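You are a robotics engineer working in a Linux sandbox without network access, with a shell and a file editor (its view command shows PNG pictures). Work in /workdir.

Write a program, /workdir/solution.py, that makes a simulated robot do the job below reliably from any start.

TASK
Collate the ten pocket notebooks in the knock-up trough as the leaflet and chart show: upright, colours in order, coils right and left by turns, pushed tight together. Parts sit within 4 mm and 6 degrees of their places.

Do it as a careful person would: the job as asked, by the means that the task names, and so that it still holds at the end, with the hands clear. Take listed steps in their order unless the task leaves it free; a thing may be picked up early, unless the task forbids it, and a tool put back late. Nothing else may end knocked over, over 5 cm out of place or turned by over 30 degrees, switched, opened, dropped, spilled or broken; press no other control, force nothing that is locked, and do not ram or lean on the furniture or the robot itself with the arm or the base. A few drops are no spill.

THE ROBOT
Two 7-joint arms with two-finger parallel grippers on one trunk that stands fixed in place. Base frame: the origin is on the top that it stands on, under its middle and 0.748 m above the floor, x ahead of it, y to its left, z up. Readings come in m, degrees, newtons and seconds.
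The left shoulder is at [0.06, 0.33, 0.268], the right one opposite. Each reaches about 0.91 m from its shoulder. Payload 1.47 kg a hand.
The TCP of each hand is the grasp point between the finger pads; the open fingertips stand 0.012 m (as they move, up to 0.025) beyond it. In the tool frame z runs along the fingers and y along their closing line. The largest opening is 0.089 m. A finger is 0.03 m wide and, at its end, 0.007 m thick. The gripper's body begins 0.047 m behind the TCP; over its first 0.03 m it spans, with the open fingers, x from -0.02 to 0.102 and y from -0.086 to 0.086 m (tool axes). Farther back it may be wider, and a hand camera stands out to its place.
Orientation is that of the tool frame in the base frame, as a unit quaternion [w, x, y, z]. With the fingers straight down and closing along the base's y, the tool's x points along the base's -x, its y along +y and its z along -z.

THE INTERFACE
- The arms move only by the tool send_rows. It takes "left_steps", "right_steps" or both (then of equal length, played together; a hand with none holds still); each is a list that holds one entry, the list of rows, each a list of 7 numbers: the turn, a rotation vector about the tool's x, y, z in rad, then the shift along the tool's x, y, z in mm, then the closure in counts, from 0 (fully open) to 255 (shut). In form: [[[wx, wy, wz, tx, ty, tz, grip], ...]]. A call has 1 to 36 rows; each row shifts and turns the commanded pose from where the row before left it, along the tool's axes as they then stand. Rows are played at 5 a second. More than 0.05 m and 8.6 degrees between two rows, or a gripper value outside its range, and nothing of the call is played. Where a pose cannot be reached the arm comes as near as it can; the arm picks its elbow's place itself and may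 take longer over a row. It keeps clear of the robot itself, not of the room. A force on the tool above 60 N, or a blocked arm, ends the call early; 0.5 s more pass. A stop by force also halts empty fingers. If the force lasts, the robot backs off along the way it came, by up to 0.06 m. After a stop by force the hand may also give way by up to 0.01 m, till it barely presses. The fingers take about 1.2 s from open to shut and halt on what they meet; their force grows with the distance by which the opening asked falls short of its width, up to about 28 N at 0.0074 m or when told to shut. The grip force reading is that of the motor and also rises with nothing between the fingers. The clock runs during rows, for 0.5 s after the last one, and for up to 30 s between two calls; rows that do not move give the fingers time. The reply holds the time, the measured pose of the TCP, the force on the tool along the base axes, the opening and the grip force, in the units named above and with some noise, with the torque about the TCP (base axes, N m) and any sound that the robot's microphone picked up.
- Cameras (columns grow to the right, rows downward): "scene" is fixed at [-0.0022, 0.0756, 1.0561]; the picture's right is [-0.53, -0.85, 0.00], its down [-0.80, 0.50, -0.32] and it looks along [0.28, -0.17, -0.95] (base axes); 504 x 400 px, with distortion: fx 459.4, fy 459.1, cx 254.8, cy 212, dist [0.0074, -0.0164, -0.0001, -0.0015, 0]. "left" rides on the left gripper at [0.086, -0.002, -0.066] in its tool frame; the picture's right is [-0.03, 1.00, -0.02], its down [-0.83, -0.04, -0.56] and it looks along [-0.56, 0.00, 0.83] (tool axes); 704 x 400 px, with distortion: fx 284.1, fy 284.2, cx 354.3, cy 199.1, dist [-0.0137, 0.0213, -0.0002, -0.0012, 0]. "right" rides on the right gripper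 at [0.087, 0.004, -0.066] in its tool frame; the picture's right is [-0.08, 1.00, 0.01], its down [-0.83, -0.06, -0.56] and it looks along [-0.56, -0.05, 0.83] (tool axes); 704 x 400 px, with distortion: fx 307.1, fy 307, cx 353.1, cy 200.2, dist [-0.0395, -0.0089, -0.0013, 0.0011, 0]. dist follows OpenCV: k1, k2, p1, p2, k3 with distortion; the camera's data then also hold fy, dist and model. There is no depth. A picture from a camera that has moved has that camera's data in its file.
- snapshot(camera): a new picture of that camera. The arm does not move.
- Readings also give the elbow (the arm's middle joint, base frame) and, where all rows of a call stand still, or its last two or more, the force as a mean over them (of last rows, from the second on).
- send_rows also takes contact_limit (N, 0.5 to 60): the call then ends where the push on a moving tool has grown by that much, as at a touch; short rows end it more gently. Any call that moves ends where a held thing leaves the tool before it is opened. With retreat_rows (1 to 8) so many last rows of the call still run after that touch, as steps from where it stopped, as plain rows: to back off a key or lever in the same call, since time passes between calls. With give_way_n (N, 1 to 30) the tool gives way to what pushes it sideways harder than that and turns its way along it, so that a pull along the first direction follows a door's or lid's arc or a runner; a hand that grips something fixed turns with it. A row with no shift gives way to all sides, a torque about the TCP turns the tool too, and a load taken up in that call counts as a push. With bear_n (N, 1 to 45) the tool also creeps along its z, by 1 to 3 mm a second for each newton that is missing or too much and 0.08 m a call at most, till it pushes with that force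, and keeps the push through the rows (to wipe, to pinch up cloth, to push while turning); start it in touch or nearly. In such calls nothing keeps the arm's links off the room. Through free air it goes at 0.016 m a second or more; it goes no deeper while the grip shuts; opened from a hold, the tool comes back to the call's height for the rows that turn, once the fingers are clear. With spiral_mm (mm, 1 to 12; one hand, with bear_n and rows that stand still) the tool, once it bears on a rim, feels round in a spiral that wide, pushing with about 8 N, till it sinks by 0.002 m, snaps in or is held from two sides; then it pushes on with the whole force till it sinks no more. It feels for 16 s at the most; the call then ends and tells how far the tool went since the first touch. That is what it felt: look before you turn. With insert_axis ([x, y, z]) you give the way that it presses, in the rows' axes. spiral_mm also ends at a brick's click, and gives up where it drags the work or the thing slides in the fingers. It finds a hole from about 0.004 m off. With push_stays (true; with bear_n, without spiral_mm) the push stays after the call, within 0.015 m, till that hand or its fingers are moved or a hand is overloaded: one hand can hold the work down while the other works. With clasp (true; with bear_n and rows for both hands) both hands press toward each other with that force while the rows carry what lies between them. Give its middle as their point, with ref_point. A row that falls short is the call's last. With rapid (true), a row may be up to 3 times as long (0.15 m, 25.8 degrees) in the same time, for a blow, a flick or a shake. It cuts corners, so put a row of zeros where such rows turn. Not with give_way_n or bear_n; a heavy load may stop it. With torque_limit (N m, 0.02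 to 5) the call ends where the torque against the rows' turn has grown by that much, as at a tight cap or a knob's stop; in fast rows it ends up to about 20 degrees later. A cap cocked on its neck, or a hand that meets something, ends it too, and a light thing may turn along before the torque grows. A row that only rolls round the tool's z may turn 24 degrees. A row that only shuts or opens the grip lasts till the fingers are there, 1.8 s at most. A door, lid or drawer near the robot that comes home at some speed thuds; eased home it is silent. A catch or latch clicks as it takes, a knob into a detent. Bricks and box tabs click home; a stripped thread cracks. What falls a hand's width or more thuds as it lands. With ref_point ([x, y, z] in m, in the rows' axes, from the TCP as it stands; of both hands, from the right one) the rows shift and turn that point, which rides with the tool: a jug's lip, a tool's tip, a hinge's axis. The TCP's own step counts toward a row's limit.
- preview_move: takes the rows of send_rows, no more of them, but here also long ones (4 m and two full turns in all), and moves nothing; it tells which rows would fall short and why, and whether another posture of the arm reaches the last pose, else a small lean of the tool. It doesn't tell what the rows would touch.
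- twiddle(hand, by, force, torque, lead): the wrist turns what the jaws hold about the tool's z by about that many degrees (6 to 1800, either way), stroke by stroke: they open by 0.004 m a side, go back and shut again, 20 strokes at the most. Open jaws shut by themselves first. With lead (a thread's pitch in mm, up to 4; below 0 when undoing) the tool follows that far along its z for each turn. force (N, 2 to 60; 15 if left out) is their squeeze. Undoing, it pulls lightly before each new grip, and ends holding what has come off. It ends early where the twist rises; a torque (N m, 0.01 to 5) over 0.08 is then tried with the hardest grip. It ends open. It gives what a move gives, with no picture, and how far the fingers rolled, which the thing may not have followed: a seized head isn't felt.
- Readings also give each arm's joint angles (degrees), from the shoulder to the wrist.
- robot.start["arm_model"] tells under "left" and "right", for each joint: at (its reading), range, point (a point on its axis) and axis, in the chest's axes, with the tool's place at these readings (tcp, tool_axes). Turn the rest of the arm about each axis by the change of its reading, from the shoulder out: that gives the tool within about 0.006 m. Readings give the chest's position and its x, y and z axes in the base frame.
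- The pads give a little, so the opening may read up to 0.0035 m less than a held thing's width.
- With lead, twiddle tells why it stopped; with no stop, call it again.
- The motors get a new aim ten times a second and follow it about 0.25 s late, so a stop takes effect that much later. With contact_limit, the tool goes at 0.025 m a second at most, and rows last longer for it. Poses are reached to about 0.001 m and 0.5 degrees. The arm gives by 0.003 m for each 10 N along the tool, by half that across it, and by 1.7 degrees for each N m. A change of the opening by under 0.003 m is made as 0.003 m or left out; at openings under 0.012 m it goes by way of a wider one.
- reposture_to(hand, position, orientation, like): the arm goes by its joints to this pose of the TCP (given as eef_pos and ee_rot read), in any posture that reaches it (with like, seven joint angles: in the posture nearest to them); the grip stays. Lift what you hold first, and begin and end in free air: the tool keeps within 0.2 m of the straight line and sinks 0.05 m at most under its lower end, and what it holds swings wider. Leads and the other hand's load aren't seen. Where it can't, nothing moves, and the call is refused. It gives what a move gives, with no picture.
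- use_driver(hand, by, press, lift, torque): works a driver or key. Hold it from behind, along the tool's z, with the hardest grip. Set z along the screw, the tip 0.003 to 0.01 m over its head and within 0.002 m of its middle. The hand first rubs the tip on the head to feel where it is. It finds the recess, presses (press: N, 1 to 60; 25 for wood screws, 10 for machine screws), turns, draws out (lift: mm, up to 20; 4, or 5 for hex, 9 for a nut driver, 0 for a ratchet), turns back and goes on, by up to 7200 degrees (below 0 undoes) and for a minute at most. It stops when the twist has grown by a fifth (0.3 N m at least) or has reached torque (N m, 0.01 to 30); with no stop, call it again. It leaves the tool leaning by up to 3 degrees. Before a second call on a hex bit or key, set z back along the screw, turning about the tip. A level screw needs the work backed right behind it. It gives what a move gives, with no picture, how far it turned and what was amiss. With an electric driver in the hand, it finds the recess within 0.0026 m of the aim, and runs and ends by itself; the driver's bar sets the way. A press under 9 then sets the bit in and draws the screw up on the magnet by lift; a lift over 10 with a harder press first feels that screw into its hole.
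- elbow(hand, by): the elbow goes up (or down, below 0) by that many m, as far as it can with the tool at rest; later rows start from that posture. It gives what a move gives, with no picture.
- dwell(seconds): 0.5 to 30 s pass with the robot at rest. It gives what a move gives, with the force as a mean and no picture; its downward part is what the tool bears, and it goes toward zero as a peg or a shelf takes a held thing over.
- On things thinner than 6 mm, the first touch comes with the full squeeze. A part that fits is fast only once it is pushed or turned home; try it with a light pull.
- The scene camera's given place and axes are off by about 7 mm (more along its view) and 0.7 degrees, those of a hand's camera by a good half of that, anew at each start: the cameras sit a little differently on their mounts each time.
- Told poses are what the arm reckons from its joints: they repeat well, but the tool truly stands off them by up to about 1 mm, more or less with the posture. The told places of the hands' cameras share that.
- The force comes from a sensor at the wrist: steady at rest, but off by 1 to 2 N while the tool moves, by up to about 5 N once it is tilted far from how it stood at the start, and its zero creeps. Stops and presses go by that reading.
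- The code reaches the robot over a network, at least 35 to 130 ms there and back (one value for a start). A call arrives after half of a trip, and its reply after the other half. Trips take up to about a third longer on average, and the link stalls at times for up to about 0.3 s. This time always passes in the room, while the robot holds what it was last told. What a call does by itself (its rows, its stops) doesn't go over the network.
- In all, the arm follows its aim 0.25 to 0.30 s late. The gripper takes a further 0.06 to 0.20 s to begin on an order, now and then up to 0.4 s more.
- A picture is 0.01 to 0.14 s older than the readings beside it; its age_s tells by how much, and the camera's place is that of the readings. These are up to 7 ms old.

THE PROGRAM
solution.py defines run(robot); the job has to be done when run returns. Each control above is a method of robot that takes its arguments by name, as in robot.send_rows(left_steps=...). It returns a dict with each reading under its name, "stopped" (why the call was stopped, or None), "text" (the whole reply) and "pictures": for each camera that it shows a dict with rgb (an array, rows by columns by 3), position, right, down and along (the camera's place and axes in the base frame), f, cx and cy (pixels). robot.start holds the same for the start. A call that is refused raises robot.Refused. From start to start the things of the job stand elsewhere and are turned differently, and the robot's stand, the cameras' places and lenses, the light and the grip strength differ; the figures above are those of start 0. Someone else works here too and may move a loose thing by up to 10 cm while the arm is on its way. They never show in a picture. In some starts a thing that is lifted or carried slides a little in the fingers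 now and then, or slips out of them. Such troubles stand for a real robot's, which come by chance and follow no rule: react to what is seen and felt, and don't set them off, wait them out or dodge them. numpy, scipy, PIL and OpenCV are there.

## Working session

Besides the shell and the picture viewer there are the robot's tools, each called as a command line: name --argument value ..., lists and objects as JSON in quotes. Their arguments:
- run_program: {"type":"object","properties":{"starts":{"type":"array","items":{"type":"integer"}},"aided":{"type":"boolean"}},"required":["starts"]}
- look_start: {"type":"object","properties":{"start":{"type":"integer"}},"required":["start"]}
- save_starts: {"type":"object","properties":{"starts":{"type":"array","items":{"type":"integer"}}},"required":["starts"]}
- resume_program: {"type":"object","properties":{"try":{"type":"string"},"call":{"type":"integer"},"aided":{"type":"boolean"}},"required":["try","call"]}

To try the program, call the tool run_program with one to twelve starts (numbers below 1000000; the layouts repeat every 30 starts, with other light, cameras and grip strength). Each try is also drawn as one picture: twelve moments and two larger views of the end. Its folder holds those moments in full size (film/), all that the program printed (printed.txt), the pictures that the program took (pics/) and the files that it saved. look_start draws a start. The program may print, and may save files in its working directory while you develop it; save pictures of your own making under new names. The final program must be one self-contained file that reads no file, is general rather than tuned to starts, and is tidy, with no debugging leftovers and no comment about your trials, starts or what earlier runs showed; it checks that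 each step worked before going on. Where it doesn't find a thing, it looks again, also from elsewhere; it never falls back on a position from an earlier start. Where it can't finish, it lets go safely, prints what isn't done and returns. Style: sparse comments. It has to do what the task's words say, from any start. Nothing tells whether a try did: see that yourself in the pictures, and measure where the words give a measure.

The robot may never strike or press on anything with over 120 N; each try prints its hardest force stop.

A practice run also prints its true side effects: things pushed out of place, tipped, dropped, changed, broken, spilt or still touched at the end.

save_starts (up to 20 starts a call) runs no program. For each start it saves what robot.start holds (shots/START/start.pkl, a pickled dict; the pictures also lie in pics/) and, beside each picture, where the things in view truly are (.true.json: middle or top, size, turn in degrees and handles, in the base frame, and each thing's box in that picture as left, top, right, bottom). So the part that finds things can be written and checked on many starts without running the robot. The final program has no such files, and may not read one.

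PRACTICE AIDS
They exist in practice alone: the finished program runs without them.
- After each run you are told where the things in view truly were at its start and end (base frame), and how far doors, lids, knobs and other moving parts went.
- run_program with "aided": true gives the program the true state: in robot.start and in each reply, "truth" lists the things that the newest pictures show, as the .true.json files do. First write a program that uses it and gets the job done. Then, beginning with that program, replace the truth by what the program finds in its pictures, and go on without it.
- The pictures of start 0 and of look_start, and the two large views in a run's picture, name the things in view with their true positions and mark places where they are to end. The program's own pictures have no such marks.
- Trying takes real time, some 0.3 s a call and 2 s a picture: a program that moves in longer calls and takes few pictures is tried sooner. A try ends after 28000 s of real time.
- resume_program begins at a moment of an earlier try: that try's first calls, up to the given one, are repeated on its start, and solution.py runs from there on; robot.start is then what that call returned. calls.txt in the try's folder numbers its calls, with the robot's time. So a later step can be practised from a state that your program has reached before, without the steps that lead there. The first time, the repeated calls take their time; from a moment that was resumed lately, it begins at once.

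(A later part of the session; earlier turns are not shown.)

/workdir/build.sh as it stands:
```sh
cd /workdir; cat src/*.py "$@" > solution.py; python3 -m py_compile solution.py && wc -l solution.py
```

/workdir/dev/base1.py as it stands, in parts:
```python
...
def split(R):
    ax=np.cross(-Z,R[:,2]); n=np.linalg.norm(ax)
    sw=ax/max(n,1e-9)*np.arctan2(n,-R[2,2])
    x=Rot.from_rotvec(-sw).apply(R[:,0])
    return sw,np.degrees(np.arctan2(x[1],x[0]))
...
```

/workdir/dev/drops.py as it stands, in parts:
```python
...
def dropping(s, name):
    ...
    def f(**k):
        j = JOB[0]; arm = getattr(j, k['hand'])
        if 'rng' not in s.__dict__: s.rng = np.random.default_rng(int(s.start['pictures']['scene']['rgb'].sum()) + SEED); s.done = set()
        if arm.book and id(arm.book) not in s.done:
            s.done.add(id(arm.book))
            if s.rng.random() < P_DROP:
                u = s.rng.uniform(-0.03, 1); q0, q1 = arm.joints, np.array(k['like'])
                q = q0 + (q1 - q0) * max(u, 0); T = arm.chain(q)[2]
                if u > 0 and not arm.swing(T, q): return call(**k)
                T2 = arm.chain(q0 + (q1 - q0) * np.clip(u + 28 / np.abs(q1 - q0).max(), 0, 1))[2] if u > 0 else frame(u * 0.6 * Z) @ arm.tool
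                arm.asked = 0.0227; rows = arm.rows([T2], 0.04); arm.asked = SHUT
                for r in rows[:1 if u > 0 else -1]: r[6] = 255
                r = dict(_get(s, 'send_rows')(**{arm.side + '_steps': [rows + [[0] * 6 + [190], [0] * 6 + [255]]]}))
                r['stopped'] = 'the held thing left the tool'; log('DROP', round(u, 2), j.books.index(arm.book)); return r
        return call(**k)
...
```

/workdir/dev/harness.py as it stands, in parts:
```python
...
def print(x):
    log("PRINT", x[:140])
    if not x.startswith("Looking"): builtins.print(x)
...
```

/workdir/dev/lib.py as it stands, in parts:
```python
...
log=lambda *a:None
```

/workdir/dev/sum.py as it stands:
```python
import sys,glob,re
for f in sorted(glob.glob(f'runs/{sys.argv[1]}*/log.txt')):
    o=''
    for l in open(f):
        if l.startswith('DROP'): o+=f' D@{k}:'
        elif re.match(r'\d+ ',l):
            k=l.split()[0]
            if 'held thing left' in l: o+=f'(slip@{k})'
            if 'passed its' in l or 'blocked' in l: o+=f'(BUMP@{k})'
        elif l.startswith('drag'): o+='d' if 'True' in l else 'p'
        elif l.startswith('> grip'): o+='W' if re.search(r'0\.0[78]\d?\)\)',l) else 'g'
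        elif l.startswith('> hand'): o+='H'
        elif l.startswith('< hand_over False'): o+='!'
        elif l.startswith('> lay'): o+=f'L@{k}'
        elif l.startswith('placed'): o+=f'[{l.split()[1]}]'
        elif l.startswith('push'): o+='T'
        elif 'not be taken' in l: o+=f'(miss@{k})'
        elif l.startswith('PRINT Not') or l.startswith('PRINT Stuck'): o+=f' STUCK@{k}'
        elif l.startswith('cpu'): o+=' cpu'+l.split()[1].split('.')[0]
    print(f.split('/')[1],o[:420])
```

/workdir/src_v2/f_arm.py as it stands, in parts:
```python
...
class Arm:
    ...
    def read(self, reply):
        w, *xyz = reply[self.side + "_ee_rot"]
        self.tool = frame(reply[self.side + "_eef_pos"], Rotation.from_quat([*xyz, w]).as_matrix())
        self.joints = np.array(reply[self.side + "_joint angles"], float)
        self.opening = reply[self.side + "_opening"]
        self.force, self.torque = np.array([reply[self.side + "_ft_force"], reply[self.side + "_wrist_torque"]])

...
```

run_program --starts '[146,149]' --aided true

```text
start 146: the program ran to its end; ended at 376 s after 218 calls; force stops 0; side effects: none; picture: runs/036_start146/film.png
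truly, at the start (base frame, m): pocket notebook middle [0.213, 0.192, 0.068], turned -76.0 degrees; pocket notebook middle [0.253, 0.202, 0.068], turned -76.0 degrees; pocket notebook middle [0.293, 0.212, 0.068], turned -76.0 degrees; pocket notebook middle [0.132, 0.173, 0.068], turned -76.0 degrees; pocket notebook middle [0.225, -0.216, 0.068], turned -76.0 degrees; pocket notebook middle [0.266, -0.206, 0.068], turned -76.0 degrees; pocket notebook middle [0.306, -0.197, 0.068], turned -76.0 degrees; pocket notebook middle [0.347, -0.187, 0.068], turned -76.0 degrees; pocket notebook middle [0.172, 0.183, 0.068], turned -76.0 degrees; pocket notebook middle [0.387, -0.177, 0.068], turned -76.0 degrees; leaflet middle [0.473, 0.25, 0.208], turned -76.0 degrees; collating chart middle [0.572, -0.158, 0.21], turned -76.0 degrees
truly, at the end (base frame, m): pocket notebook middle [0.306, 0.009, 0.081], turned 104.0 degrees; pocket notebook middle [0.298, 0.007, 0.083], turned -76.0 degrees; pocket notebook middle [0.291, 0.005, 0.086], turned 104.0 degrees; pocket notebook middle [0.283, 0.004, 0.089], turned -76.0 degrees; pocket notebook middle [0.275, 0.002, 0.092], turned 104.0 degrees; pocket notebook middle [0.268, 0.0, 0.095], turned -76.0 degrees; pocket notebook middle [0.26, -0.002, 0.098], turned 104.0 degrees; pocket notebook middle [0.252, -0.003, 0.1], turned -76.0 degrees; pocket notebook middle [0.245, -0.007, 0.103], turned 104.0 degrees; pocket notebook middle [0.237, -0.007, 0.106], turned -76.0 degrees

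start 149: the program ran to its end; ended at 432 s after 233 calls; force stops 0; side effects: none; picture: runs/036_start149/film.png
truly, at the start (base frame, m): pocket notebook middle [0.389, 0.173, 0.073], turned -103.0 degrees; pocket notebook middle [0.43, 0.164, 0.073], turned -103.0 degrees; pocket notebook middle [0.47, 0.155, 0.073], turned -103.0 degrees; pocket notebook middle [0.307, 0.192, 0.073], turned -103.0 degrees; pocket notebook middle [0.219, -0.198, 0.073], turned -103.0 degrees; pocket notebook middle [0.26, -0.208, 0.073], turned -103.0 degrees; pocket notebook middle [0.301, -0.217, 0.073], turned -103.0 degrees; pocket notebook middle [0.341, -0.226, 0.073], turned -103.0 degrees; pocket notebook middle [0.348, 0.183, 0.073], turned -103.0 degrees; pocket notebook middle [0.382, -0.235, 0.073], turned -103.0 degrees; collating chart middle [0.555, -0.28, 0.196], turned -105.0 degrees; leaflet middle [0.647, 0.119, 0.198], turned -103.0 degrees
truly, at the end (base frame, m): pocket notebook middle [0.394, -0.034, 0.085], turned 77.0 degrees; pocket notebook middle [0.387, -0.031, 0.088], turned -103.0 degrees; pocket notebook middle [0.379, -0.03, 0.09], turned 77.0 degrees; pocket notebook middle [0.372, -0.026, 0.093], turned -103.0 degrees; pocket notebook middle [0.364, -0.027, 0.096], turned 77.0 degrees; pocket notebook middle [0.356, -0.024, 0.099], turned -103.0 degrees; pocket notebook middle [0.348, -0.023, 0.102], turned 77.0 degrees; pocket notebook middle [0.341, -0.021, 0.105], turned -103.0 degrees; pocket notebook middle [0.333, -0.02, 0.108], turned 77.0 degrees; pocket notebook middle [0.326, -0.017, 0.11], turned -103.0 degrees
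```

```bash
cd /workdir; python3 dev/sum.py 036; for f in $(grep -l "held thing left" runs/*/log.txt); do python3 - "$f" <<'E'
import sys,re
L=open(sys.argv[1]).read().split('\n')
for i,l in enumerate(L):
    if 'held thing left' in l and not any(x.startswith('DROP') for x in L[i:i+2]):
        loc=next((x for x in L[i:] if x.startswith('< LOC')),'')
        print(sys.argv[1][5:-8],l[:48],'|',loc[6:85])
E
done
```

```text
036_start146 g[0]g[1]g[2]g[3]g[4]g[5]g[6]g[7]g[8]g[9]T cpu15
036_start149 g[0]g[1]g[2]g[3]g(slip@103)g[4]g[5]g[6]g[7]g[8]g[9]T cpu28
006_start12 STOP stopped in row 18 (right hand): the held th | 
006_start12 carry right err [-67.2  -0.1 -50.1] [  4.03   2. | 
007_start14 STOP stopped in row 13 (right hand): the held th | 
007_start14 carry right err [-108.2   -1.9  -49.1] [  4.81   | 
007_start14 STOP stopped in row 4 (right hand): the held thi | 
007_start14 lift right err [-0.1  0.4 -0.7] [-0.16 -0.04 -0. | 
007_start9 STOP stopped in row 4 (right hand): the held thi | 
007_start9 lift right err [ 0.3 -0.6  0.7] [ 0.07  0.09 -0. | 
012_start14 41 send_r r 68.1 [  -3. -200.  171.] [ 31. -20.  | 
012_start34 167 send_r r 259.6 [-37. 201. 171.] [ 71.   7.   | 
012_start38 61 repost r 105.8 [ 50. -64. 305.] [ 17. -26.    | 
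015_start7 97 repost r 160.0 [  89. -114.  194.] [ 28.  -9. | [  78. -194.   67.] n [1.  0.  0.1] head [-0.1  0.1  1. ] err (array([-0. , -0.
020_start1 206 repost r 391.1 [-130.  -43.  196.] [ 32.  -9 | [-217.   12.   -6.] n [-0. -0. -1.] head [-1.   0.2 -0. ] err (array([-0.3, -0.
020_start1 238 repost r 461.6 [-215.  -28.  161.] [ 60. -24 | [-251.   10.   -7.] n [-0. -0. -1.] head [-0.9  0.4 -0. ] err (array([ 0.2,  0.
020_start1 357 repost r 737.7 [ 55.  59. 187.] [ 57.  21.   | [ 88. 107.  -1.] n [-0.  -0.1  1. ] head [ 0.9 -0.4 -0. ] err (array([-0.4, -0.
020_start25 257 repost r 417.7 [ 30. -57. 302.] [ 48.  -9.   | [ 97. -95.  -0.] n [-0.  -0.2  1. ] head [ 1. -0. -0.] err (array([ 0.7,  1.1, 
021_start2 599 send_r r 1891.0 [-101.   96.   25.] [ 70.  1 | [-36.  87.   1.] n [-0.  -0.1 -1. ] head [-0.9 -0.3  0.1] err (array([-0.5, -0.
021_start2 PRINT Looking again: stopped in row 1 (right han | [-36.  87.   1.] n [-0.  -0.1 -1. ] head [-0.9 -0.3  0.1] err (array([-0.5, -0.
022_start14 333 send_r r 726.1 [123. 110. 179.] [  60.   14. | [111. 109.  31.] n [ 0.6 -0.1 -0.8] head [0.8 0.2 0.5] err (array([-0.1,  0. , 
025_start15 44 repost r 77.4 [ 54. -73. 283.] [ 40. -14.  -0 | [ 43. -98.  60.] n [ 1.  0. -0.] head [0.  0.6 0.8] err (array([ 0.1,  0.4, -0.
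025_start19 271 repost r 720.2 [ 28. -34. 215.] [ 34.  -1.   | [  3. -16.  92.] n [ 0.  -0.1 -1. ] head [ 0.  -1.   0.1] err (array([-0. ,  0.
025_start19 461 repost r 1092.3 [ -54. -102.  187.] [ 58.  1 | [ -94. -164.   24.] n [ 0.9 -0.  -0.5] head [-0. -1. -0.] err (array([-0.2,  0.
025_start19 675 send_r r 1492.9 [-77. 200. 163.] [ 64.  20.  | [-78. 200.  59.] n [ 1.  0. -0.] head [0. 0. 1.] err (array([-0.7,  0.7, -0.4])
025_start19 690 send_r r 1519.7 [-78. 201. 163.] [ 67.  20.  | [-78. 201.  59.] n [ 1.  0. -0.] head [0. 0. 1.] err (array([-1.1,  1.2, -0.2])
025_start20 333 send_r l 809.9 [ 121. -100.   35.] [ 54.  30 | [ 98. -95.   5.] n [ 0.  -0.3  1. ] head [ 1. -0. -0.] err (array([-0.4, -1.4, 
026_start27 193 send_r r 327.9 [-38. 200. 264.] [ 56.   0.   | [-38. 176.  69.] n [ 1. -0. -0.] head [-0.  -0.7  0.7] err (array([-0.9, -1.4, 
026_start72 23 send_r r 43.4 [ -1. 199. 171.] [ 54.   3.   6 | [ -0. 200.  61.] n [ 1. -0. -0.] head [0. 0. 1.] err (array([ 0.3, -0.3,  0.4])
026_start72 77 repost r 137.6 [ 84.  65. 287.] [ 43.  -8.  - | [84. 57. 61.] n [-0.3 -1.  -0.1] head [ 0.  -0.1  1. ] err (array([-0.3, -0.2, 
026_start72 155 repost r 281.8 [-125. -142.  306.] [ 69. -57 | [ -66. -217.  112.] n [ 0.4  0.  -0.9] head [-0.6  0.7 -0.3] err (array([1.2, 0
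026_start74 118 send_r r 210.3 [ -81. -200.  167.] [ 29. -37 | [ -79. -201.   62.] n [ 1.  0. -0.] head [ 0. -0.  1.] err (array([0.7, 0. , 0.
026_start85 210 repost l 357.6 [ -7. -60. 380.] [ 95. -28. - | [ -12. -110.   -1.] n [0.  0.1 1. ] head [-1.  0.  0.] err (array([ 0.1, -0.7, 
026_start85 257 send_r r 491.9 [-177. -114.   56.] [ 16. -33 | [-196. -114.   -6.] n [-0.  0.  1.] head [-1.   0.1 -0. ] err (array([-0.4, -0.
029_start132 23 send_r r 43.3 [ -1. 200. 170.] [ 53.   3.   7 | [ -2. 199.  60.] n [ 1. -0. -0.] head [0. 0. 1.] err (array([-1.4, -0.8,  1. ])
029_start132 41 repost r 71.6 [ 60.  92. 279.] [ 45.  -9.   2 | [63. 74. 47.] n [ 0.1 -0.9 -0.3] head [ 0.  -0.3  1. ] err (array([-1. , -0.5, 
029_start132 460 repost r 728.3 [-22. -24. 296.] [ 49. -59.   | [ -4. -12. 109.] n [ 0.4  0.  -0.9] head [-0.1  1.  -0. ] err (array([0.8, 0. ,
033_start132 157 send_r r 280.4 [  -1. -196.  170.] [ 21. -54 | [   1. -203.   60.] n [ 1.  0. -0.] head [0. 0. 1.] err (array([ 0.1, -3.4,  0.
033_start132 158 repost r 288.2 [  -1. -196.  170.] [ 21. -54 | [   1. -203.   60.] n [ 1.  0. -0.] head [0. 0. 1.] err (array([ 0.1, -3.4,  0.
033_start72 186 send_r r 343.6 [-41. 200. 161.] [ 62.   1.   | [-38. 200.  61.] n [ 1. -0. -0.] head [ 0. -0.  1.] err (array([0.2, 0.5, 0.3])
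034_start12 23 send_r r 44.2 [ -1. 200. 170.] [ 53.   3.   7 | [ -1. 200.  61.] n [ 1. -0.  0.] head [-0. -0.  1.] err (array([ 0.1,  0.2, -0.
034_start12 102 send_r r 183.3 [-80. 200. 158.] [ 63.  -1.   | [-80. 199.  61.] n [ 1. -0. -0.] head [ 0. -0.  1.] err (array([-0. ,  0.4, -0.
034_start14 166 send_r r 336.9 [ -81. -201.  168.] [ 28. -37 | [ -81. -199.   62.] n [ 1. -0.  0.] head [-0. -0.  1.] err (array([-1.2, -6. , 
034_start14 283 send_r r 568.9 [  39. -200.  167.] [ 30. -10 | [  38. -198.   62.] n [ 1. -0.  0.] head [-0. -0.  1.] err (array([-0.4,  0.7, 
034_start21 241 repost r 571.8 [ 15. 276. 282.] [64. 24.  7. | [ 20. 290.  -1.] n [ 0.  -0.1 -1. ] head [-1.  -0.2  0. ] err (array([-1. ,  0.
036_start149 103 send_r r 188.2 [ -84. -196.  167.] [ 49. -40 | [ -83. -200.   65.] n [ 1.  0. -0.] head [0. 0. 1.] err (array([ 0.4, -0.7, -0.
```

```bash
cd /workdir && sed -i 's/^P_DROP = .*/P_DROP = 0.6/; s/uniform(-0.03, 1)/uniform(*U_DROP)/; s/^SEED = .*/SEED = 11; U_DROP = (0.15, 0.62)/' dev/drops.py && sh build.sh dev/harness.py dev/drops.py
```

```text
1511 solution.py
```

run_program --starts '[0,1,3,5,9,11,16,18,22,26,28,29]' --aided true

```text
start 0: the program ran to its end; ended at 1678 s after 638 calls; force stops 0; side effects: none; picture: runs/037_start0/film.png
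truly, at the start (base frame, m): pocket notebook middle [0.308, 0.08, 0.066], turned -97.0 degrees; pocket notebook middle [0.348, 0.076, 0.066], turned -97.0 degrees; pocket notebook middle [0.389, 0.071, 0.066], turned -97.0 degrees; pocket notebook middle [0.227, 0.09, 0.066], turned -97.0 degrees; pocket notebook middle [0.181, -0.308, 0.066], turned -97.0 degrees; pocket notebook middle [0.222, -0.312, 0.066], turned -97.0 degrees; pocket notebook middle [0.262, -0.317, 0.066], turned -97.0 degrees; pocket notebook middle [0.303, -0.322, 0.066], turned -97.0 degrees; pocket notebook middle [0.267, 0.085, 0.066], turned -97.0 degrees; pocket notebook middle [0.344, -0.326, 0.066], turned -97.0 degrees; collating chart middle [0.525, -0.372, 0.196], turned -97.0 degrees; leaflet middle [0.573, 0.045, 0.201], turned -97.0 degrees
truly, at the end (base frame, m): pocket notebook middle [0.332, -0.123, 0.077], turned 83.0 degrees; pocket notebook middle [0.324, -0.123, 0.08], turned -97.0 degrees; pocket notebook middle [0.316, -0.123, 0.083], turned 83.0 degrees; pocket notebook middle [0.309, -0.122, 0.086], turned -97.0 degrees; pocket notebook middle [0.301, -0.121, 0.089], turned 83.0 degrees; pocket notebook middle [0.293, -0.12, 0.092], turned -97.0 degrees; pocket notebook middle [0.083, -0.167, -0.004], turned -156.0 degrees; pocket notebook middle [0.304, -0.322, 0.065], turned -97.0 degrees; pocket notebook middle [0.267, 0.085, 0.066], turned -97.0 degrees; pocket notebook middle [0.344, -0.326, 0.066], turned -97.0 degrees
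Not done: the next notebook cannot be grasped; 6 of 10 notebooks are in the pack.

start 1: the program ran to its end; ended at 843 s after 447 calls; force stops 0; side effects: none; picture: runs/037_start1/film.png
truly, at the start (base frame, m): pocket notebook middle [0.378, 0.217, 0.061], turned -96.0 degrees; pocket notebook middle [0.415, 0.212, 0.061], turned -96.0 degrees; pocket notebook middle [0.452, 0.208, 0.061], turned -96.0 degrees; pocket notebook middle [0.304, 0.225, 0.061], turned -96.0 degrees; pocket notebook middle [0.26, -0.173, 0.061], turned -96.0 degrees; pocket notebook middle [0.297, -0.177, 0.061], turned -96.0 degrees; pocket notebook middle [0.334, -0.181, 0.061], turned -96.0 degrees; pocket notebook middle [0.372, -0.185, 0.061], turned -96.0 degrees; pocket notebook middle [0.341, 0.221, 0.061], turned -96.0 degrees; pocket notebook middle [0.409, -0.189, 0.061], turned -96.0 degrees; collating chart middle [0.594, -0.23, 0.195], turned -95.0 degrees; leaflet middle [0.643, 0.182, 0.206], turned -96.0 degrees
truly, at the end (base frame, m): pocket notebook middle [0.398, 0.012, 0.072], turned 84.0 degrees; pocket notebook middle [0.391, 0.014, 0.074], turned -96.0 degrees; pocket notebook middle [0.384, 0.013, 0.077], turned 84.0 degrees; pocket notebook middle [0.377, 0.014, 0.08], turned -96.0 degrees; pocket notebook middle [0.37, 0.015, 0.082], turned 84.0 degrees; pocket notebook middle [0.363, 0.016, 0.085], turned -96.0 degrees; pocket notebook middle [0.356, 0.017, 0.087], turned 84.0 degrees; pocket notebook middle [0.349, 0.017, 0.09], turned -96.0 degrees; pocket notebook middle [0.342, 0.018, 0.092], turned 84.0 degrees; pocket notebook middle [0.335, 0.021, 0.095], turned -96.0 degrees

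start 3: the program ran to its end; ended at 1262 s after 590 calls; force stops 0; side effects: none; picture: runs/037_start3/film.png
truly, at the start (base frame, m): pocket notebook middle [0.349, 0.13, 0.071], turned -93.0 degrees; pocket notebook middle [0.39, 0.127, 0.071], turned -93.0 degrees; pocket notebook middle [0.432, 0.125, 0.071], turned -93.0 degrees; pocket notebook middle [0.266, 0.134, 0.071], turned -93.0 degrees; pocket notebook middle [0.243, -0.265, 0.071], turned -93.0 degrees; pocket notebook middle [0.284, -0.267, 0.071], turned -93.0 degrees; pocket notebook middle [0.325, -0.27, 0.071], turned -93.0 degrees; pocket notebook middle [0.367, -0.272, 0.071], turned -93.0 degrees; pocket notebook middle [0.308, 0.132, 0.071], turned -93.0 degrees; pocket notebook middle [0.408, -0.275, 0.071], turned -93.0 degrees; collating chart middle [0.591, -0.31, 0.205], turned -93.0 degrees; leaflet middle [0.615, 0.109, 0.209], turned -93.0 degrees
truly, at the end (base frame, m): pocket notebook middle [0.385, -0.073, 0.083], turned 87.0 degrees; pocket notebook middle [0.377, -0.073, 0.086], turned -93.0 degrees; pocket notebook middle [0.369, -0.073, 0.089], turned 87.0 degrees; pocket notebook middle [0.361, -0.073, 0.092], turned -93.0 degrees; pocket notebook middle [0.354, -0.071, 0.095], turned 87.0 degrees; pocket notebook middle [0.346, -0.071, 0.098], turned -93.0 degrees; pocket notebook middle [0.338, -0.07, 0.1], turned 87.0 degrees; pocket notebook middle [0.33, -0.068, 0.103], turned -93.0 degrees; pocket notebook middle [0.322, -0.07, 0.106], turned 87.0 degrees; pocket notebook middle [0.315, -0.068, 0.109], turned -93.0 degrees

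start 5: the program ran to its end; ended at 906 s after 456 calls; force stops 0; side effects: none; picture: runs/037_start5/film.png
truly, at the start (base frame, m): pocket notebook middle [0.354, 0.229, 0.068], turned -103.0 degrees; pocket notebook middle [0.392, 0.221, 0.068], turned -103.0 degrees; pocket notebook middle [0.43, 0.212, 0.068], turned -103.0 degrees; pocket notebook middle [0.277, 0.247, 0.068], turned -103.0 degrees; pocket notebook middle [0.188, -0.143, 0.068], turned -103.0 degrees; pocket notebook middle [0.226, -0.152, 0.068], turned -103.0 degrees; pocket notebook middle [0.265, -0.161, 0.068], turned -103.0 degrees; pocket notebook middle [0.303, -0.17, 0.068], turned -103.0 degrees; pocket notebook middle [0.315, 0.238, 0.068], turned -103.0 degrees; pocket notebook middle [0.342, -0.178, 0.068], turned -103.0 degrees; collating chart middle [0.523, -0.245, 0.208], turned -103.0 degrees; leaflet middle [0.616, 0.164, 0.204], turned -103.0 degrees
truly, at the end (base frame, m): pocket notebook middle [0.356, 0.022, 0.079], turned 77.0 degrees; pocket notebook middle [0.349, 0.024, 0.082], turned -103.0 degrees; pocket notebook middle [0.342, 0.026, 0.085], turned 77.0 degrees; pocket notebook middle [0.335, 0.029, 0.087], turned -103.0 degrees; pocket notebook middle [0.327, 0.029, 0.09], turned 77.0 degrees; pocket notebook middle [0.32, 0.031, 0.093], turned -103.0 degrees; pocket notebook middle [0.313, 0.033, 0.095], turned 77.0 degrees; pocket notebook middle [0.306, 0.036, 0.098], turned -103.0 degrees; pocket notebook middle [0.298, 0.035, 0.101], turned 77.0 degrees; pocket notebook middle [0.291, 0.04, 0.104], turned -103.0 degrees

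start 9: the program ran to its end; ended at 723 s after 353 calls; force stops 0; side effects: none; picture: runs/037_start9/film.png
truly, at the start (base frame, m): pocket notebook middle [0.224, 0.204, 0.075], turned -78.0 degrees; pocket notebook middle [0.266, 0.213, 0.075], turned -78.0 degrees; pocket notebook middle [0.307, 0.222, 0.075], turned -78.0 degrees; pocket notebook middle [0.141, 0.185, 0.075], turned -78.0 degrees; pocket notebook middle [0.227, -0.205, 0.075], turned -78.0 degrees; pocket notebook middle [0.269, -0.196, 0.075], turned -78.0 degrees; pocket notebook middle [0.31, -0.187, 0.075], turned -78.0 degrees; pocket notebook middle [0.352, -0.178, 0.075], turned -78.0 degrees; pocket notebook middle [0.182, 0.194, 0.075], turned -78.0 degrees; pocket notebook middle [0.394, -0.169, 0.075], turned -78.0 degrees; leaflet middle [0.489, 0.257, 0.214], turned -78.0 degrees; collating chart middle [0.58, -0.153, 0.212], turned -78.0 degrees
truly, at the end (base frame, m): pocket notebook middle [0.318, 0.018, 0.087], turned 102.0 degrees; pocket notebook middle [0.31, 0.017, 0.09], turned -78.0 degrees; pocket notebook middle [0.302, 0.017, 0.093], turned 102.0 degrees; pocket notebook middle [0.295, 0.013, 0.096], turned -78.0 degrees; pocket notebook middle [0.287, 0.012, 0.099], turned 102.0 degrees; pocket notebook middle [0.278, 0.01, 0.102], turned -78.0 degrees; pocket notebook middle [0.375, -0.094, 0.027], turned -82.0 degrees; pocket notebook middle [0.352, -0.178, 0.075], turned -78.0 degrees; pocket notebook middle [0.184, 0.195, 0.075], turned -78.0 degrees; pocket notebook middle [0.394, -0.169, 0.075], turned -78.0 degrees
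Not done: the next notebook cannot be grasped; 6 of 10 notebooks are in the pack.

start 11: the program ran to its end; ended at 1292 s after 492 calls; force stops 0; side effects: none; picture: runs/037_start11/film.png
truly, at the start (base frame, m): pocket notebook middle [0.331, 0.177, 0.064], turned -80.0 degrees; pocket notebook middle [0.368, 0.184, 0.064], turned -80.0 degrees; pocket notebook middle [0.404, 0.19, 0.064], turned -80.0 degrees; pocket notebook middle [0.257, 0.164, 0.064], turned -80.0 degrees; pocket notebook middle [0.325, -0.23, 0.064], turned -80.0 degrees; pocket notebook middle [0.362, -0.223, 0.064], turned -80.0 degrees; pocket notebook middle [0.399, -0.217, 0.064], turned -80.0 degrees; pocket notebook middle [0.436, -0.211, 0.064], turned -80.0 degrees; pocket notebook middle [0.294, 0.171, 0.064], turned -80.0 degrees; pocket notebook middle [0.473, -0.204, 0.064], turned -80.0 degrees; leaflet middle [0.599, 0.207, 0.199], turned -82.0 degrees; collating chart middle [0.663, -0.18, 0.195], turned -80.0 degrees
truly, at the end (base frame, m): pocket notebook middle [0.406, -0.012, 0.076], turned 100.0 degrees; pocket notebook middle [0.399, -0.013, 0.078], turned -80.0 degrees; pocket notebook middle [0.393, -0.016, 0.081], turned 100.0 degrees; pocket notebook middle [0.385, -0.016, 0.083], turned -80.0 degrees; pocket notebook middle [0.378, -0.018, 0.086], turned 100.0 degrees; pocket notebook middle [0.524, -0.09, 0.001], turned 83.0 degrees; pocket notebook middle [0.399, -0.217, 0.064], turned -80.0 degrees; pocket notebook middle [0.436, -0.211, 0.064], turned -80.0 degrees; pocket notebook middle [0.294, 0.171, 0.064], turned -80.0 degrees; pocket notebook middle [0.47, -0.205, 0.064], turned -80.0 degrees
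Not done: the next notebook cannot be grasped; 5 of 10 notebooks are in the pack.

start 16: the program ran to its end; ended at 687 s after 349 calls; force stops 0; side effects: none; picture: runs/037_start16/film.png
truly, at the start (base frame, m): pocket notebook middle [0.235, 0.254, 0.068], turned -76.0 degrees; pocket notebook middle [0.272, 0.263, 0.068], turned -76.0 degrees; pocket notebook middle [0.31, 0.273, 0.068], turned -76.0 degrees; pocket notebook middle [0.159, 0.235, 0.068], turned -76.0 degrees; pocket notebook middle [0.256, -0.153, 0.068], turned -76.0 degrees; pocket notebook middle [0.293, -0.144, 0.068], turned -76.0 degrees; pocket notebook middle [0.331, -0.134, 0.068], turned -76.0 degrees; pocket notebook middle [0.369, -0.125, 0.068], turned -76.0 degrees; pocket notebook middle [0.197, 0.244, 0.068], turned -76.0 degrees; pocket notebook middle [0.407, -0.116, 0.068], turned -76.0 degrees; leaflet middle [0.495, 0.313, 0.211], turned -76.0 degrees; collating chart middle [0.597, -0.094, 0.216], turned -76.0 degrees
truly, at the end (base frame, m): pocket notebook middle [0.326, 0.069, 0.079], turned 104.0 degrees; pocket notebook middle [0.319, 0.068, 0.082], turned -76.0 degrees; pocket notebook middle [0.312, 0.065, 0.085], turned 104.0 degrees; pocket notebook middle [0.305, 0.065, 0.087], turned -76.0 degrees; pocket notebook middle [0.298, 0.063, 0.09], turned 104.0 degrees; pocket notebook middle [0.29, 0.063, 0.093], turned -76.0 degrees; pocket notebook middle [0.284, 0.059, 0.095], turned 104.0 degrees; pocket notebook middle [0.276, 0.057, 0.098], turned -76.0 degrees; pocket notebook middle [0.269, 0.057, 0.101], turned 104.0 degrees; pocket notebook middle [0.262, 0.054, 0.103], turned -76.0 degrees

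start 18: the program ran to its end; ended at 1463 s after 730 calls; force stops 0; side effects: ten blue was dropped, not set down; picture: runs/037_start18/film.png
truly, at the start (base frame, m): pocket notebook middle [0.219, 0.181, 0.071], turned -82.0 degrees; pocket notebook middle [0.259, 0.187, 0.071], turned -82.0 degrees; pocket notebook middle [0.299, 0.193, 0.071], turned -82.0 degrees; pocket notebook middle [0.139, 0.169, 0.071], turned -82.0 degrees; pocket notebook middle [0.198, -0.226, 0.071], turned -82.0 degrees; pocket notebook middle [0.238, -0.22, 0.071], turned -82.0 degrees; pocket notebook middle [0.278, -0.214, 0.071], turned -82.0 degrees; pocket notebook middle [0.318, -0.208, 0.071], turned -82.0 degrees; pocket notebook middle [0.179, 0.175, 0.071], turned -82.0 degrees; pocket notebook middle [0.358, -0.202, 0.071], turned -82.0 degrees; collating chart middle [0.549, -0.199, 0.209], turned -82.0 degrees; leaflet middle [0.487, 0.216, 0.211], turned -82.0 degrees
truly, at the end (base frame, m): pocket notebook middle [0.297, -0.008, 0.083], turned 98.0 degrees; pocket notebook middle [0.29, -0.011, 0.086], turned -82.0 degrees; pocket notebook middle [0.282, -0.013, 0.089], turned 98.0 degrees; pocket notebook middle [0.274, -0.011, 0.091], turned -82.0 degrees; pocket notebook middle [0.267, -0.012, 0.094], turned 98.0 degrees; pocket notebook middle [0.259, -0.013, 0.097], turned -81.0 degrees; pocket notebook middle [0.252, -0.015, 0.1], turned 99.0 degrees; pocket notebook middle [0.244, -0.018, 0.103], turned -82.0 degrees; pocket notebook middle [0.236, -0.018, 0.105], turned 98.0 degrees; pocket notebook middle [0.377, -0.108, 0.008], turned 103.0 degrees
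Not done: the next notebook cannot be grasped; 9 of 10 notebooks are in the pack.

start 22: the program ran to its end; ended at 1402 s after 581 calls; force stops 0; side effects: none; picture: runs/037_start22/film.png
truly, at the start (base frame, m): pocket notebook middle [0.326, 0.225, 0.065], turned -99.0 degrees; pocket notebook middle [0.364, 0.219, 0.065], turned -99.0 degrees; pocket notebook middle [0.401, 0.214, 0.065], turned -99.0 degrees; pocket notebook middle [0.25, 0.237, 0.065], turned -99.0 degrees; pocket notebook middle [0.19, -0.159, 0.065], turned -99.0 degrees; pocket notebook middle [0.227, -0.164, 0.065], turned -99.0 degrees; pocket notebook middle [0.265, -0.17, 0.065], turned -99.0 degrees; pocket notebook middle [0.303, -0.176, 0.065], turned -99.0 degrees; pocket notebook middle [0.288, 0.231, 0.065], turned -99.0 degrees; pocket notebook middle [0.34, -0.182, 0.065], turned -99.0 degrees; collating chart middle [0.525, -0.236, 0.211], turned -99.0 degrees; leaflet middle [0.589, 0.18, 0.203], turned -99.0 degrees
truly, at the end (base frame, m): pocket notebook middle [0.339, 0.02, 0.076], turned 81.0 degrees; pocket notebook middle [0.332, 0.022, 0.078], turned -99.0 degrees; pocket notebook middle [0.325, 0.024, 0.081], turned 81.0 degrees; pocket notebook middle [0.317, 0.023, 0.084], turned -99.0 degrees; pocket notebook middle [0.31, 0.025, 0.086], turned 81.0 degrees; pocket notebook middle [0.303, 0.027, 0.089], turned -99.0 degrees; pocket notebook middle [0.296, 0.028, 0.091], turned 81.0 degrees; pocket notebook middle [0.414, -0.084, 0.0], turned 127.0 degrees; pocket notebook middle [0.288, 0.231, 0.065], turned -99.0 degrees; pocket notebook middle [0.34, -0.182, 0.065], turned -99.0 degrees
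Not done: the next notebook cannot be grasped; 7 of 10 notebooks are in the pack.

start 26: the program ran to its end; ended at 939 s after 339 calls; force stops 0; side effects: ten red was dropped, not set down; picture: runs/037_start26/film.png
truly, at the start (base frame, m): pocket notebook middle [0.213, 0.192, 0.068], turned -76.0 degrees; pocket notebook middle [0.253, 0.202, 0.068], turned -76.0 degrees; pocket notebook middle [0.293, 0.212, 0.068], turned -76.0 degrees; pocket notebook middle [0.132, 0.173, 0.068], turned -76.0 degrees; pocket notebook middle [0.225, -0.216, 0.068], turned -76.0 degrees; pocket notebook middle [0.266, -0.206, 0.068], turned -76.0 degrees; pocket notebook middle [0.306, -0.197, 0.068], turned -76.0 degrees; pocket notebook middle [0.347, -0.187, 0.068], turned -76.0 degrees; pocket notebook middle [0.172, 0.183, 0.068], turned -76.0 degrees; pocket notebook middle [0.387, -0.177, 0.068], turned -76.0 degrees; leaflet middle [0.473, 0.25, 0.208], turned -76.0 degrees; collating chart middle [0.572, -0.158, 0.21], turned -76.0 degrees
truly, at the end (base frame, m): pocket notebook middle [0.306, 0.008, 0.081], turned 104.0 degrees; pocket notebook middle [0.351, 0.132, 0.006], turned 133.0 degrees; pocket notebook middle [0.291, 0.212, 0.068], turned -77.0 degrees; pocket notebook middle [0.132, 0.173, 0.068], turned -76.0 degrees; pocket notebook middle [0.225, -0.216, 0.068], turned -76.0 degrees; pocket notebook middle [0.266, -0.206, 0.068], turned -76.0 degrees; pocket notebook middle [0.385, -0.078, 0.007], turned -89.0 degrees; pocket notebook middle [0.347, -0.187, 0.068], turned -76.0 degrees; pocket notebook middle [0.172, 0.183, 0.068], turned -76.0 degrees; pocket notebook middle [0.387, -0.177, 0.068], turned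 -76.0 degrees
Not done: the next notebook cannot be grasped; 1 of 10 notebooks are in the pack.

start 28: the program ran to its end; ended at 1207 s after 558 calls; force stops 0; side effects: ten blue was dropped, not set down; picture: runs/037_start28/film.png
truly, at the start (base frame, m): pocket notebook middle [0.367, 0.23, 0.061], turned -104.0 degrees; pocket notebook middle [0.404, 0.221, 0.061], turned -104.0 degrees; pocket notebook middle [0.441, 0.212, 0.061], turned -104.0 degrees; pocket notebook middle [0.293, 0.248, 0.061], turned -104.0 degrees; pocket notebook middle [0.197, -0.14, 0.061], turned -104.0 degrees; pocket notebook middle [0.234, -0.149, 0.061], turned -104.0 degrees; pocket notebook middle [0.271, -0.158, 0.061], turned -104.0 degrees; pocket notebook middle [0.308, -0.167, 0.061], turned -104.0 degrees; pocket notebook middle [0.33, 0.239, 0.061], turned -104.0 degrees; pocket notebook middle [0.345, -0.177, 0.061], turned -104.0 degrees; leaflet middle [0.62, 0.154, 0.201], turned -105.0 degrees; collating chart middle [0.524, -0.239, 0.194], turned -104.0 degrees
truly, at the end (base frame, m): pocket notebook middle [0.361, 0.024, 0.072], turned 76.0 degrees; pocket notebook middle [0.354, 0.027, 0.075], turned -104.0 degrees; pocket notebook middle [0.347, 0.028, 0.077], turned 76.0 degrees; pocket notebook middle [0.34, 0.029, 0.08], turned -104.0 degrees; pocket notebook middle [0.333, 0.031, 0.082], turned 76.0 degrees; pocket notebook middle [0.326, 0.033, 0.085], turned -104.0 degrees; pocket notebook middle [0.319, 0.035, 0.088], turned 76.0 degrees; pocket notebook middle [0.312, 0.037, 0.09], turned -104.0 degrees; pocket notebook middle [0.305, 0.039, 0.093], turned 76.0 degrees; pocket notebook middle [0.32, -0.069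, 0.005], turned 51.0 degrees
Not done: the next notebook cannot be grasped; 9 of 10 notebooks are in the pack.

start 29: the program ran to its end; ended at 571 s after 321 calls; force stops 0; side effects: none; picture: runs/037_start29/film.png
truly, at the start (base frame, m): pocket notebook middle [0.389, 0.173, 0.073], turned -103.0 degrees; pocket notebook middle [0.43, 0.164, 0.073], turned -103.0 degrees; pocket notebook middle [0.47, 0.155, 0.073], turned -103.0 degrees; pocket notebook middle [0.307, 0.192, 0.073], turned -103.0 degrees; pocket notebook middle [0.219, -0.198, 0.073], turned -103.0 degrees; pocket notebook middle [0.26, -0.208, 0.073], turned -103.0 degrees; pocket notebook middle [0.301, -0.217, 0.073], turned -103.0 degrees; pocket notebook middle [0.341, -0.226, 0.073], turned -103.0 degrees; pocket notebook middle [0.348, 0.183, 0.073], turned -103.0 degrees; pocket notebook middle [0.382, -0.235, 0.073], turned -103.0 degrees; collating chart middle [0.555, -0.28, 0.196], turned -105.0 degrees; leaflet middle [0.647, 0.119, 0.198], turned -103.0 degrees
truly, at the end (base frame, m): pocket notebook middle [0.394, -0.035, 0.085], turned 77.0 degrees; pocket notebook middle [0.387, -0.033, 0.088], turned -103.0 degrees; pocket notebook middle [0.379, -0.031, 0.09], turned 77.0 degrees; pocket notebook middle [0.371, -0.029, 0.093], turned -103.0 degrees; pocket notebook middle [0.364, -0.027, 0.096], turned 77.0 degrees; pocket notebook middle [0.356, -0.025, 0.099], turned -103.0 degrees; pocket notebook middle [0.349, -0.022, 0.102], turned 77.0 degrees; pocket notebook middle [0.341, -0.021, 0.105], turned -103.0 degrees; pocket notebook middle [0.333, -0.02, 0.108], turned 77.0 degrees; pocket notebook middle [0.326, -0.017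, 0.11], turned -103.0 degrees
```

```bash
cd /workdir; python3 dev/sum.py 037
```

```text
037_start0 g D@26:gHg[0]g D@81:gHg[1]Tg[2]g[3]g[4]g D@216:gHg[5]g D@276:W(miss@298)W(miss@313)W(miss@327)W(miss@341)pdpppppppppp STUCK@638 cpu527
037_start1 g D@26:g[0]g[1]Tg D@102:WHWHg[2]g[3]g D@189:g[4]g[5]g D@254:WHgHg[6]g[7]g D@341:g[8]g D@388:gHg[9]T cpu95
037_start11 g D@26:ddddpddpWH!L@219WHg[0]g[1]Tg[2]g D@316:WHg[3]Tg[4]g D@407:dddd STUCK@491 cpu341
037_start16 g[0]g[1]g D@64:dWHg[2]g D@133:WHg[3]g[4]g[5]g[6]g D@242:g[7]g[8]g D@307:g[9]T cpu94
037_start18 g D@26:dpWHg[0]g[1]g D@161:g[2]g[3]g[4]g D@242:gHgHgHgHgHgHg[5]g D@462:g[6]g D@510:g[7]g D@553:WHgHg[8]g(slip@615)g D@633:dpdd STUCK@729 cpu237
037_start22 g[0]g[1]Tg D@69:pppWH(slip@159)WHg!L@192WHg[2]Tg D@251:WHg[3]g D@321:dddWHg[4]g[5]g[6]g D@492:dddp STUCK@580 cpu371
037_start26 g[0]g D@45:ddpddpdddddg D@301:d STUCK@338 cpu397
037_start28 g[0]g D@45:g[1]Tg D@102:pWHg[2]g D@180:WHg[3]g D@236:pWHg[4]g[5]g D@334:g[6]g D@392:WHg[7]g[8]g D@469:pdd STUCK@557 cpu239
037_start29 g D@26:g[0]g[1]g D@91:gHgHg[2]g[3]g[4]g[5]g[6]g[7]g[8]g D@279:g[9]T cpu49
037_start3 g D@26:gHg(BUMP@64)[0]g D@87:dWHg[1]g[2]g D@183:gHgHg[3]g[4]g D@270:gHg[5]g D@334:pWHg[6]g D@415:dWHg[7]g D@495:gHg[8]g[9]T cpu233
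037_start5 g[0]g D@51:g[1]g D@99:gHgHg[2]g[3]g D@199:WHg[4]g D@256:WHg[5]g[6]g[7]g D@348:WHg[8]g D@402:WHg[9]T cpu134
037_start9 g[0]g[1]g D@64:gHg[2]g[3]g D@137:g[4]g D@179:gHgWHWHgHgHg[5]g D@310:d STUCK@352 cpu122
```

```bash
cd /workdir && cat > dev/trace.py <<'E'
from lib import *
# compact trace of each episode with slides: pose (x,y,z,yaw,tilt) then action
for f in sorted(glob.glob(f'runs/{sys.argv[1]}*/log.txt')):
    o='';k=0
    for l in open(f):
        if re.match(r'\d+ ',l): k=l.split()[0]
        if l.startswith('DROP') or l.startswith('placed') or l.startswith('cpu'):
            if any(w in o for w in sys.argv[2:]): print(f.split('/')[1][4:],o[:700])
            o=f'@{k} '
        elif l.startswith('< LOC'):
            v=[float(x) for x in re.findall(r'-?\d+\.?\d*',l.split('err')[0])]
            o+=f'k{k}({v[0]:.0f},{v[1]:.0f},{v[2]:.0f} y{(np.degrees(np.arctan2(v[7],v[6]))+90)%180-90:.0f}) '
        elif l.startswith('drag'):
            v=[float(x) for x in re.findall(r'-?\d+\.?\d*',l)]; o+=('d' if 'True' in l else 'p')+f'[{v[1]:.0f},{v[2]:.0f}] '
        elif l.startswith('> grip'): o+='W ' if re.search(r'0\.0[78]\d?\)\)',l) else 'g '
        elif l.startswith('PRINT Not') or l.startswith('PRINT Stuck'): o+='STUCK'
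E
python3 dev/trace.py 037 '[' STUCK W
```

```text
start0 @276 k291(36,-96,39 y-90) W k306(36,-96,39 y-90) W k321(36,-96,39 y-90) W k335(36,-96,39 y-90) W k349(36,-96,39 y-90) p[-220,0] k393(-104,-64,1 y-61) d[-80,-0] k428(-172,-67,-7 y-61) p[-19,5] k451(-185,-61,-7 y-61) p[-14,14] k474(-195,-53,-7 y-61) p[-5,19] k491(-200,-41,-7 y-61) p[-19,5] k520(-207,-41,-7 y-61) p[14,14] k537(-196,-29,-6 y-61) p[5,-19] k552(-193,-42,-7 y-61) p[-14,14] k572(-202,-35,-7 y-61) p[14,-14] k588(-195,-45,-7 y-61) p[5,-19] k611(-192,-57,-7 y-61) p[-5,-19] k636(-194,-72,-7 y-61) STUCK
start1 @102 k117(80,95,26 y-90) W W g k160(30,0,73 y0) 
start1 @254 k268(26,-66,51 y56) W g g k312(2,1,83 y0) 
start11 @26 k39(-24,125,17 y-11) d[-26,-15] k62(-24,125,16 y-11) d[-10,-17] k81(-22,126,16 y-11) d[-0,-20] k102(-22,126,16 y-11) d[21,-21] k123(-20,125,15 y-6) p[-180,-0] k144(-22,124,16 y-11) d[-180,-0] k164(-58,130,16 y-11) d[-126,-34] k188(-61,130,17 y-17) p[-140,-0] k210(-83,120,-1 y-6) W k231(-190,-80,-6 y0) W g k263(45,2,68 y0) 
start11 @316 k329(31,130,22 y63) W g k373(20,1,77 y0) 
start11 @407 k423(134,-132,-1 y-17) d[0,27] k439(134,-107,-6 y-17) d[0,11] k456(136,-96,-6 y-17) d[-10,-17] k474(130,-110,-7 y-17) d[14,14] k491(146,-96,-6 y-17) STUCK
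start16 @64 k78(-33,87,0 y0) d[-120,-0] k93(-147,83,-6 y6) W g k123(30,-1,76 y0) 
start16 @133 k147(37,117,22 y24) W g k175(23,0,80 y0) 
start18 @26 k40(-53,130,20 y0) d[-52,-30] k73(-59,113,-0 y0) p[-90,-0] k98(-142,122,-0 y-11) W g k132(48,2,73 y0) 
start18 @553 k568(-15,87,42 y79) W g g k608(-14,1,97 y0) 
start18 @633 k646(104,-117,7 y-6) d[-20,-0] k667(104,-114,-1 y0) p[20,-0] k682(123,-115,-2 y-6) d[-50,-0] k706(110,-109,-2 y6) d[19,5] k729(112,-109,-1 y6) STUCK
start22 @69 k82(-42,86,-1 y0) p[-150,-0] k101(-121,35,-2 y72) p[-48,-13] k129(-130,28,-7 y79) p[-40,-69] k150(-157,-37,-8 y79) W k173(-181,-55,-8 y6) W g k206(1,361,-7 y-90) W g k236(28,0,74 y0) 
start22 @251 k266(54,127,20 y77) W g k311(23,-1,76 y0) 
start22 @321 k336(48,-86,0 y6) d[-60,-10] k360(-1,-101,-2 y-6) d[-160,-0] k381(-81,-92,-2 y6) d[-87,23] k395(-159,-69,-8 y-11) W g k432(15,1,79 y0) 
start22 @492 k508(128,-112,-2 y37) d[-10,16] k525(121,-95,-2 y37) d[-20,-0] k541(108,-94,-2 y45) d[19,-5] k556(126,-94,-2 y45) p[20,-0] k580(135,-92,-7 y45) STUCK
start26 @45 k58(96,122,22 y37) d[-5,-19] k77(96,121,22 y37) d[-14,-14] k96(96,120,22 y37) p[10,-17] k119(102,112,19 y37) d[10,-17] k139(106,112,4 y29) d[-0,-16] k160(106,112,4 y29) p[19,-5] k176(120,110,3 y29) d[-14,-14] k200(120,109,2 y29) d[-29,-8] k222(120,109,2 y29) d[19,5] k245(121,109,2 y29) d[-0,-13] k268(122,108,2 y29) d[14,14] k291(122,109,2 y29) g 
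start26 @301 k317(105,-103,4 y-11) d[0,20] k338(105,-104,3 y-11) STUCK
start28 @102 k116(-35,86,1 y0) p[-160,0] k138(-147,39,-6 y61) W g k170(29,1,75 y0) 
start28 @180 k194(47,126,20 y-90) W g k226(23,1,79 y0) 
start28 @236 k254(-101,-47,1 y-66) p[-70,0] k275(-120,-43,-6 y-90) W g k305(16,-1,80 y0) 
start28 @392 k405(-0,-122,19 y-90) W g k440(-6,-2,90 y0) 
start28 @469 k483(46,-116,22 y-24) p[-222,60] k514(27,-103,4 y-24) d[-19,5] k536(27,-102,4 y-24) d[19,5] k557(28,-102,4 y-24) STUCK
start3 @87 k102(-9,94,0 y0) d[-200,0] k124(-201,97,-7 y-6) W g k154(41,0,78 y0) 
start3 @334 k347(32,-95,41 y-90) p[-220,0] k372(-122,-73,-1 y-79) W g k405(2,-0,93 y0) 
start3 @415 k431(99,-103,4 y-6) d[-240,0] k455(-87,-95,0 y0) W g k485(-5,2,96 y0) 
start5 @199 k214(-167,-88,-6 y6) W g k246(17,0,82 y0) 
start5 @256 k269(-35,-134,26 y49) W g k300(8,1,87 y0) 
start5 @348 k361(-4,95,35 y-90) W g k392(-13,0,94 y0) 
start5 @402 k417(-13,-134,28 y58) W g k447(-20,2,97 y0) 
start9 @179 k194(13,-140,38 y-90) g g k226(10,-1,93 y0) W W g g g k300(10,-1,93 y0) 
start9 @310 k326(83,-125,20 y0) d[-14,14] k352(82,-123,17 y-6) STUCK
```

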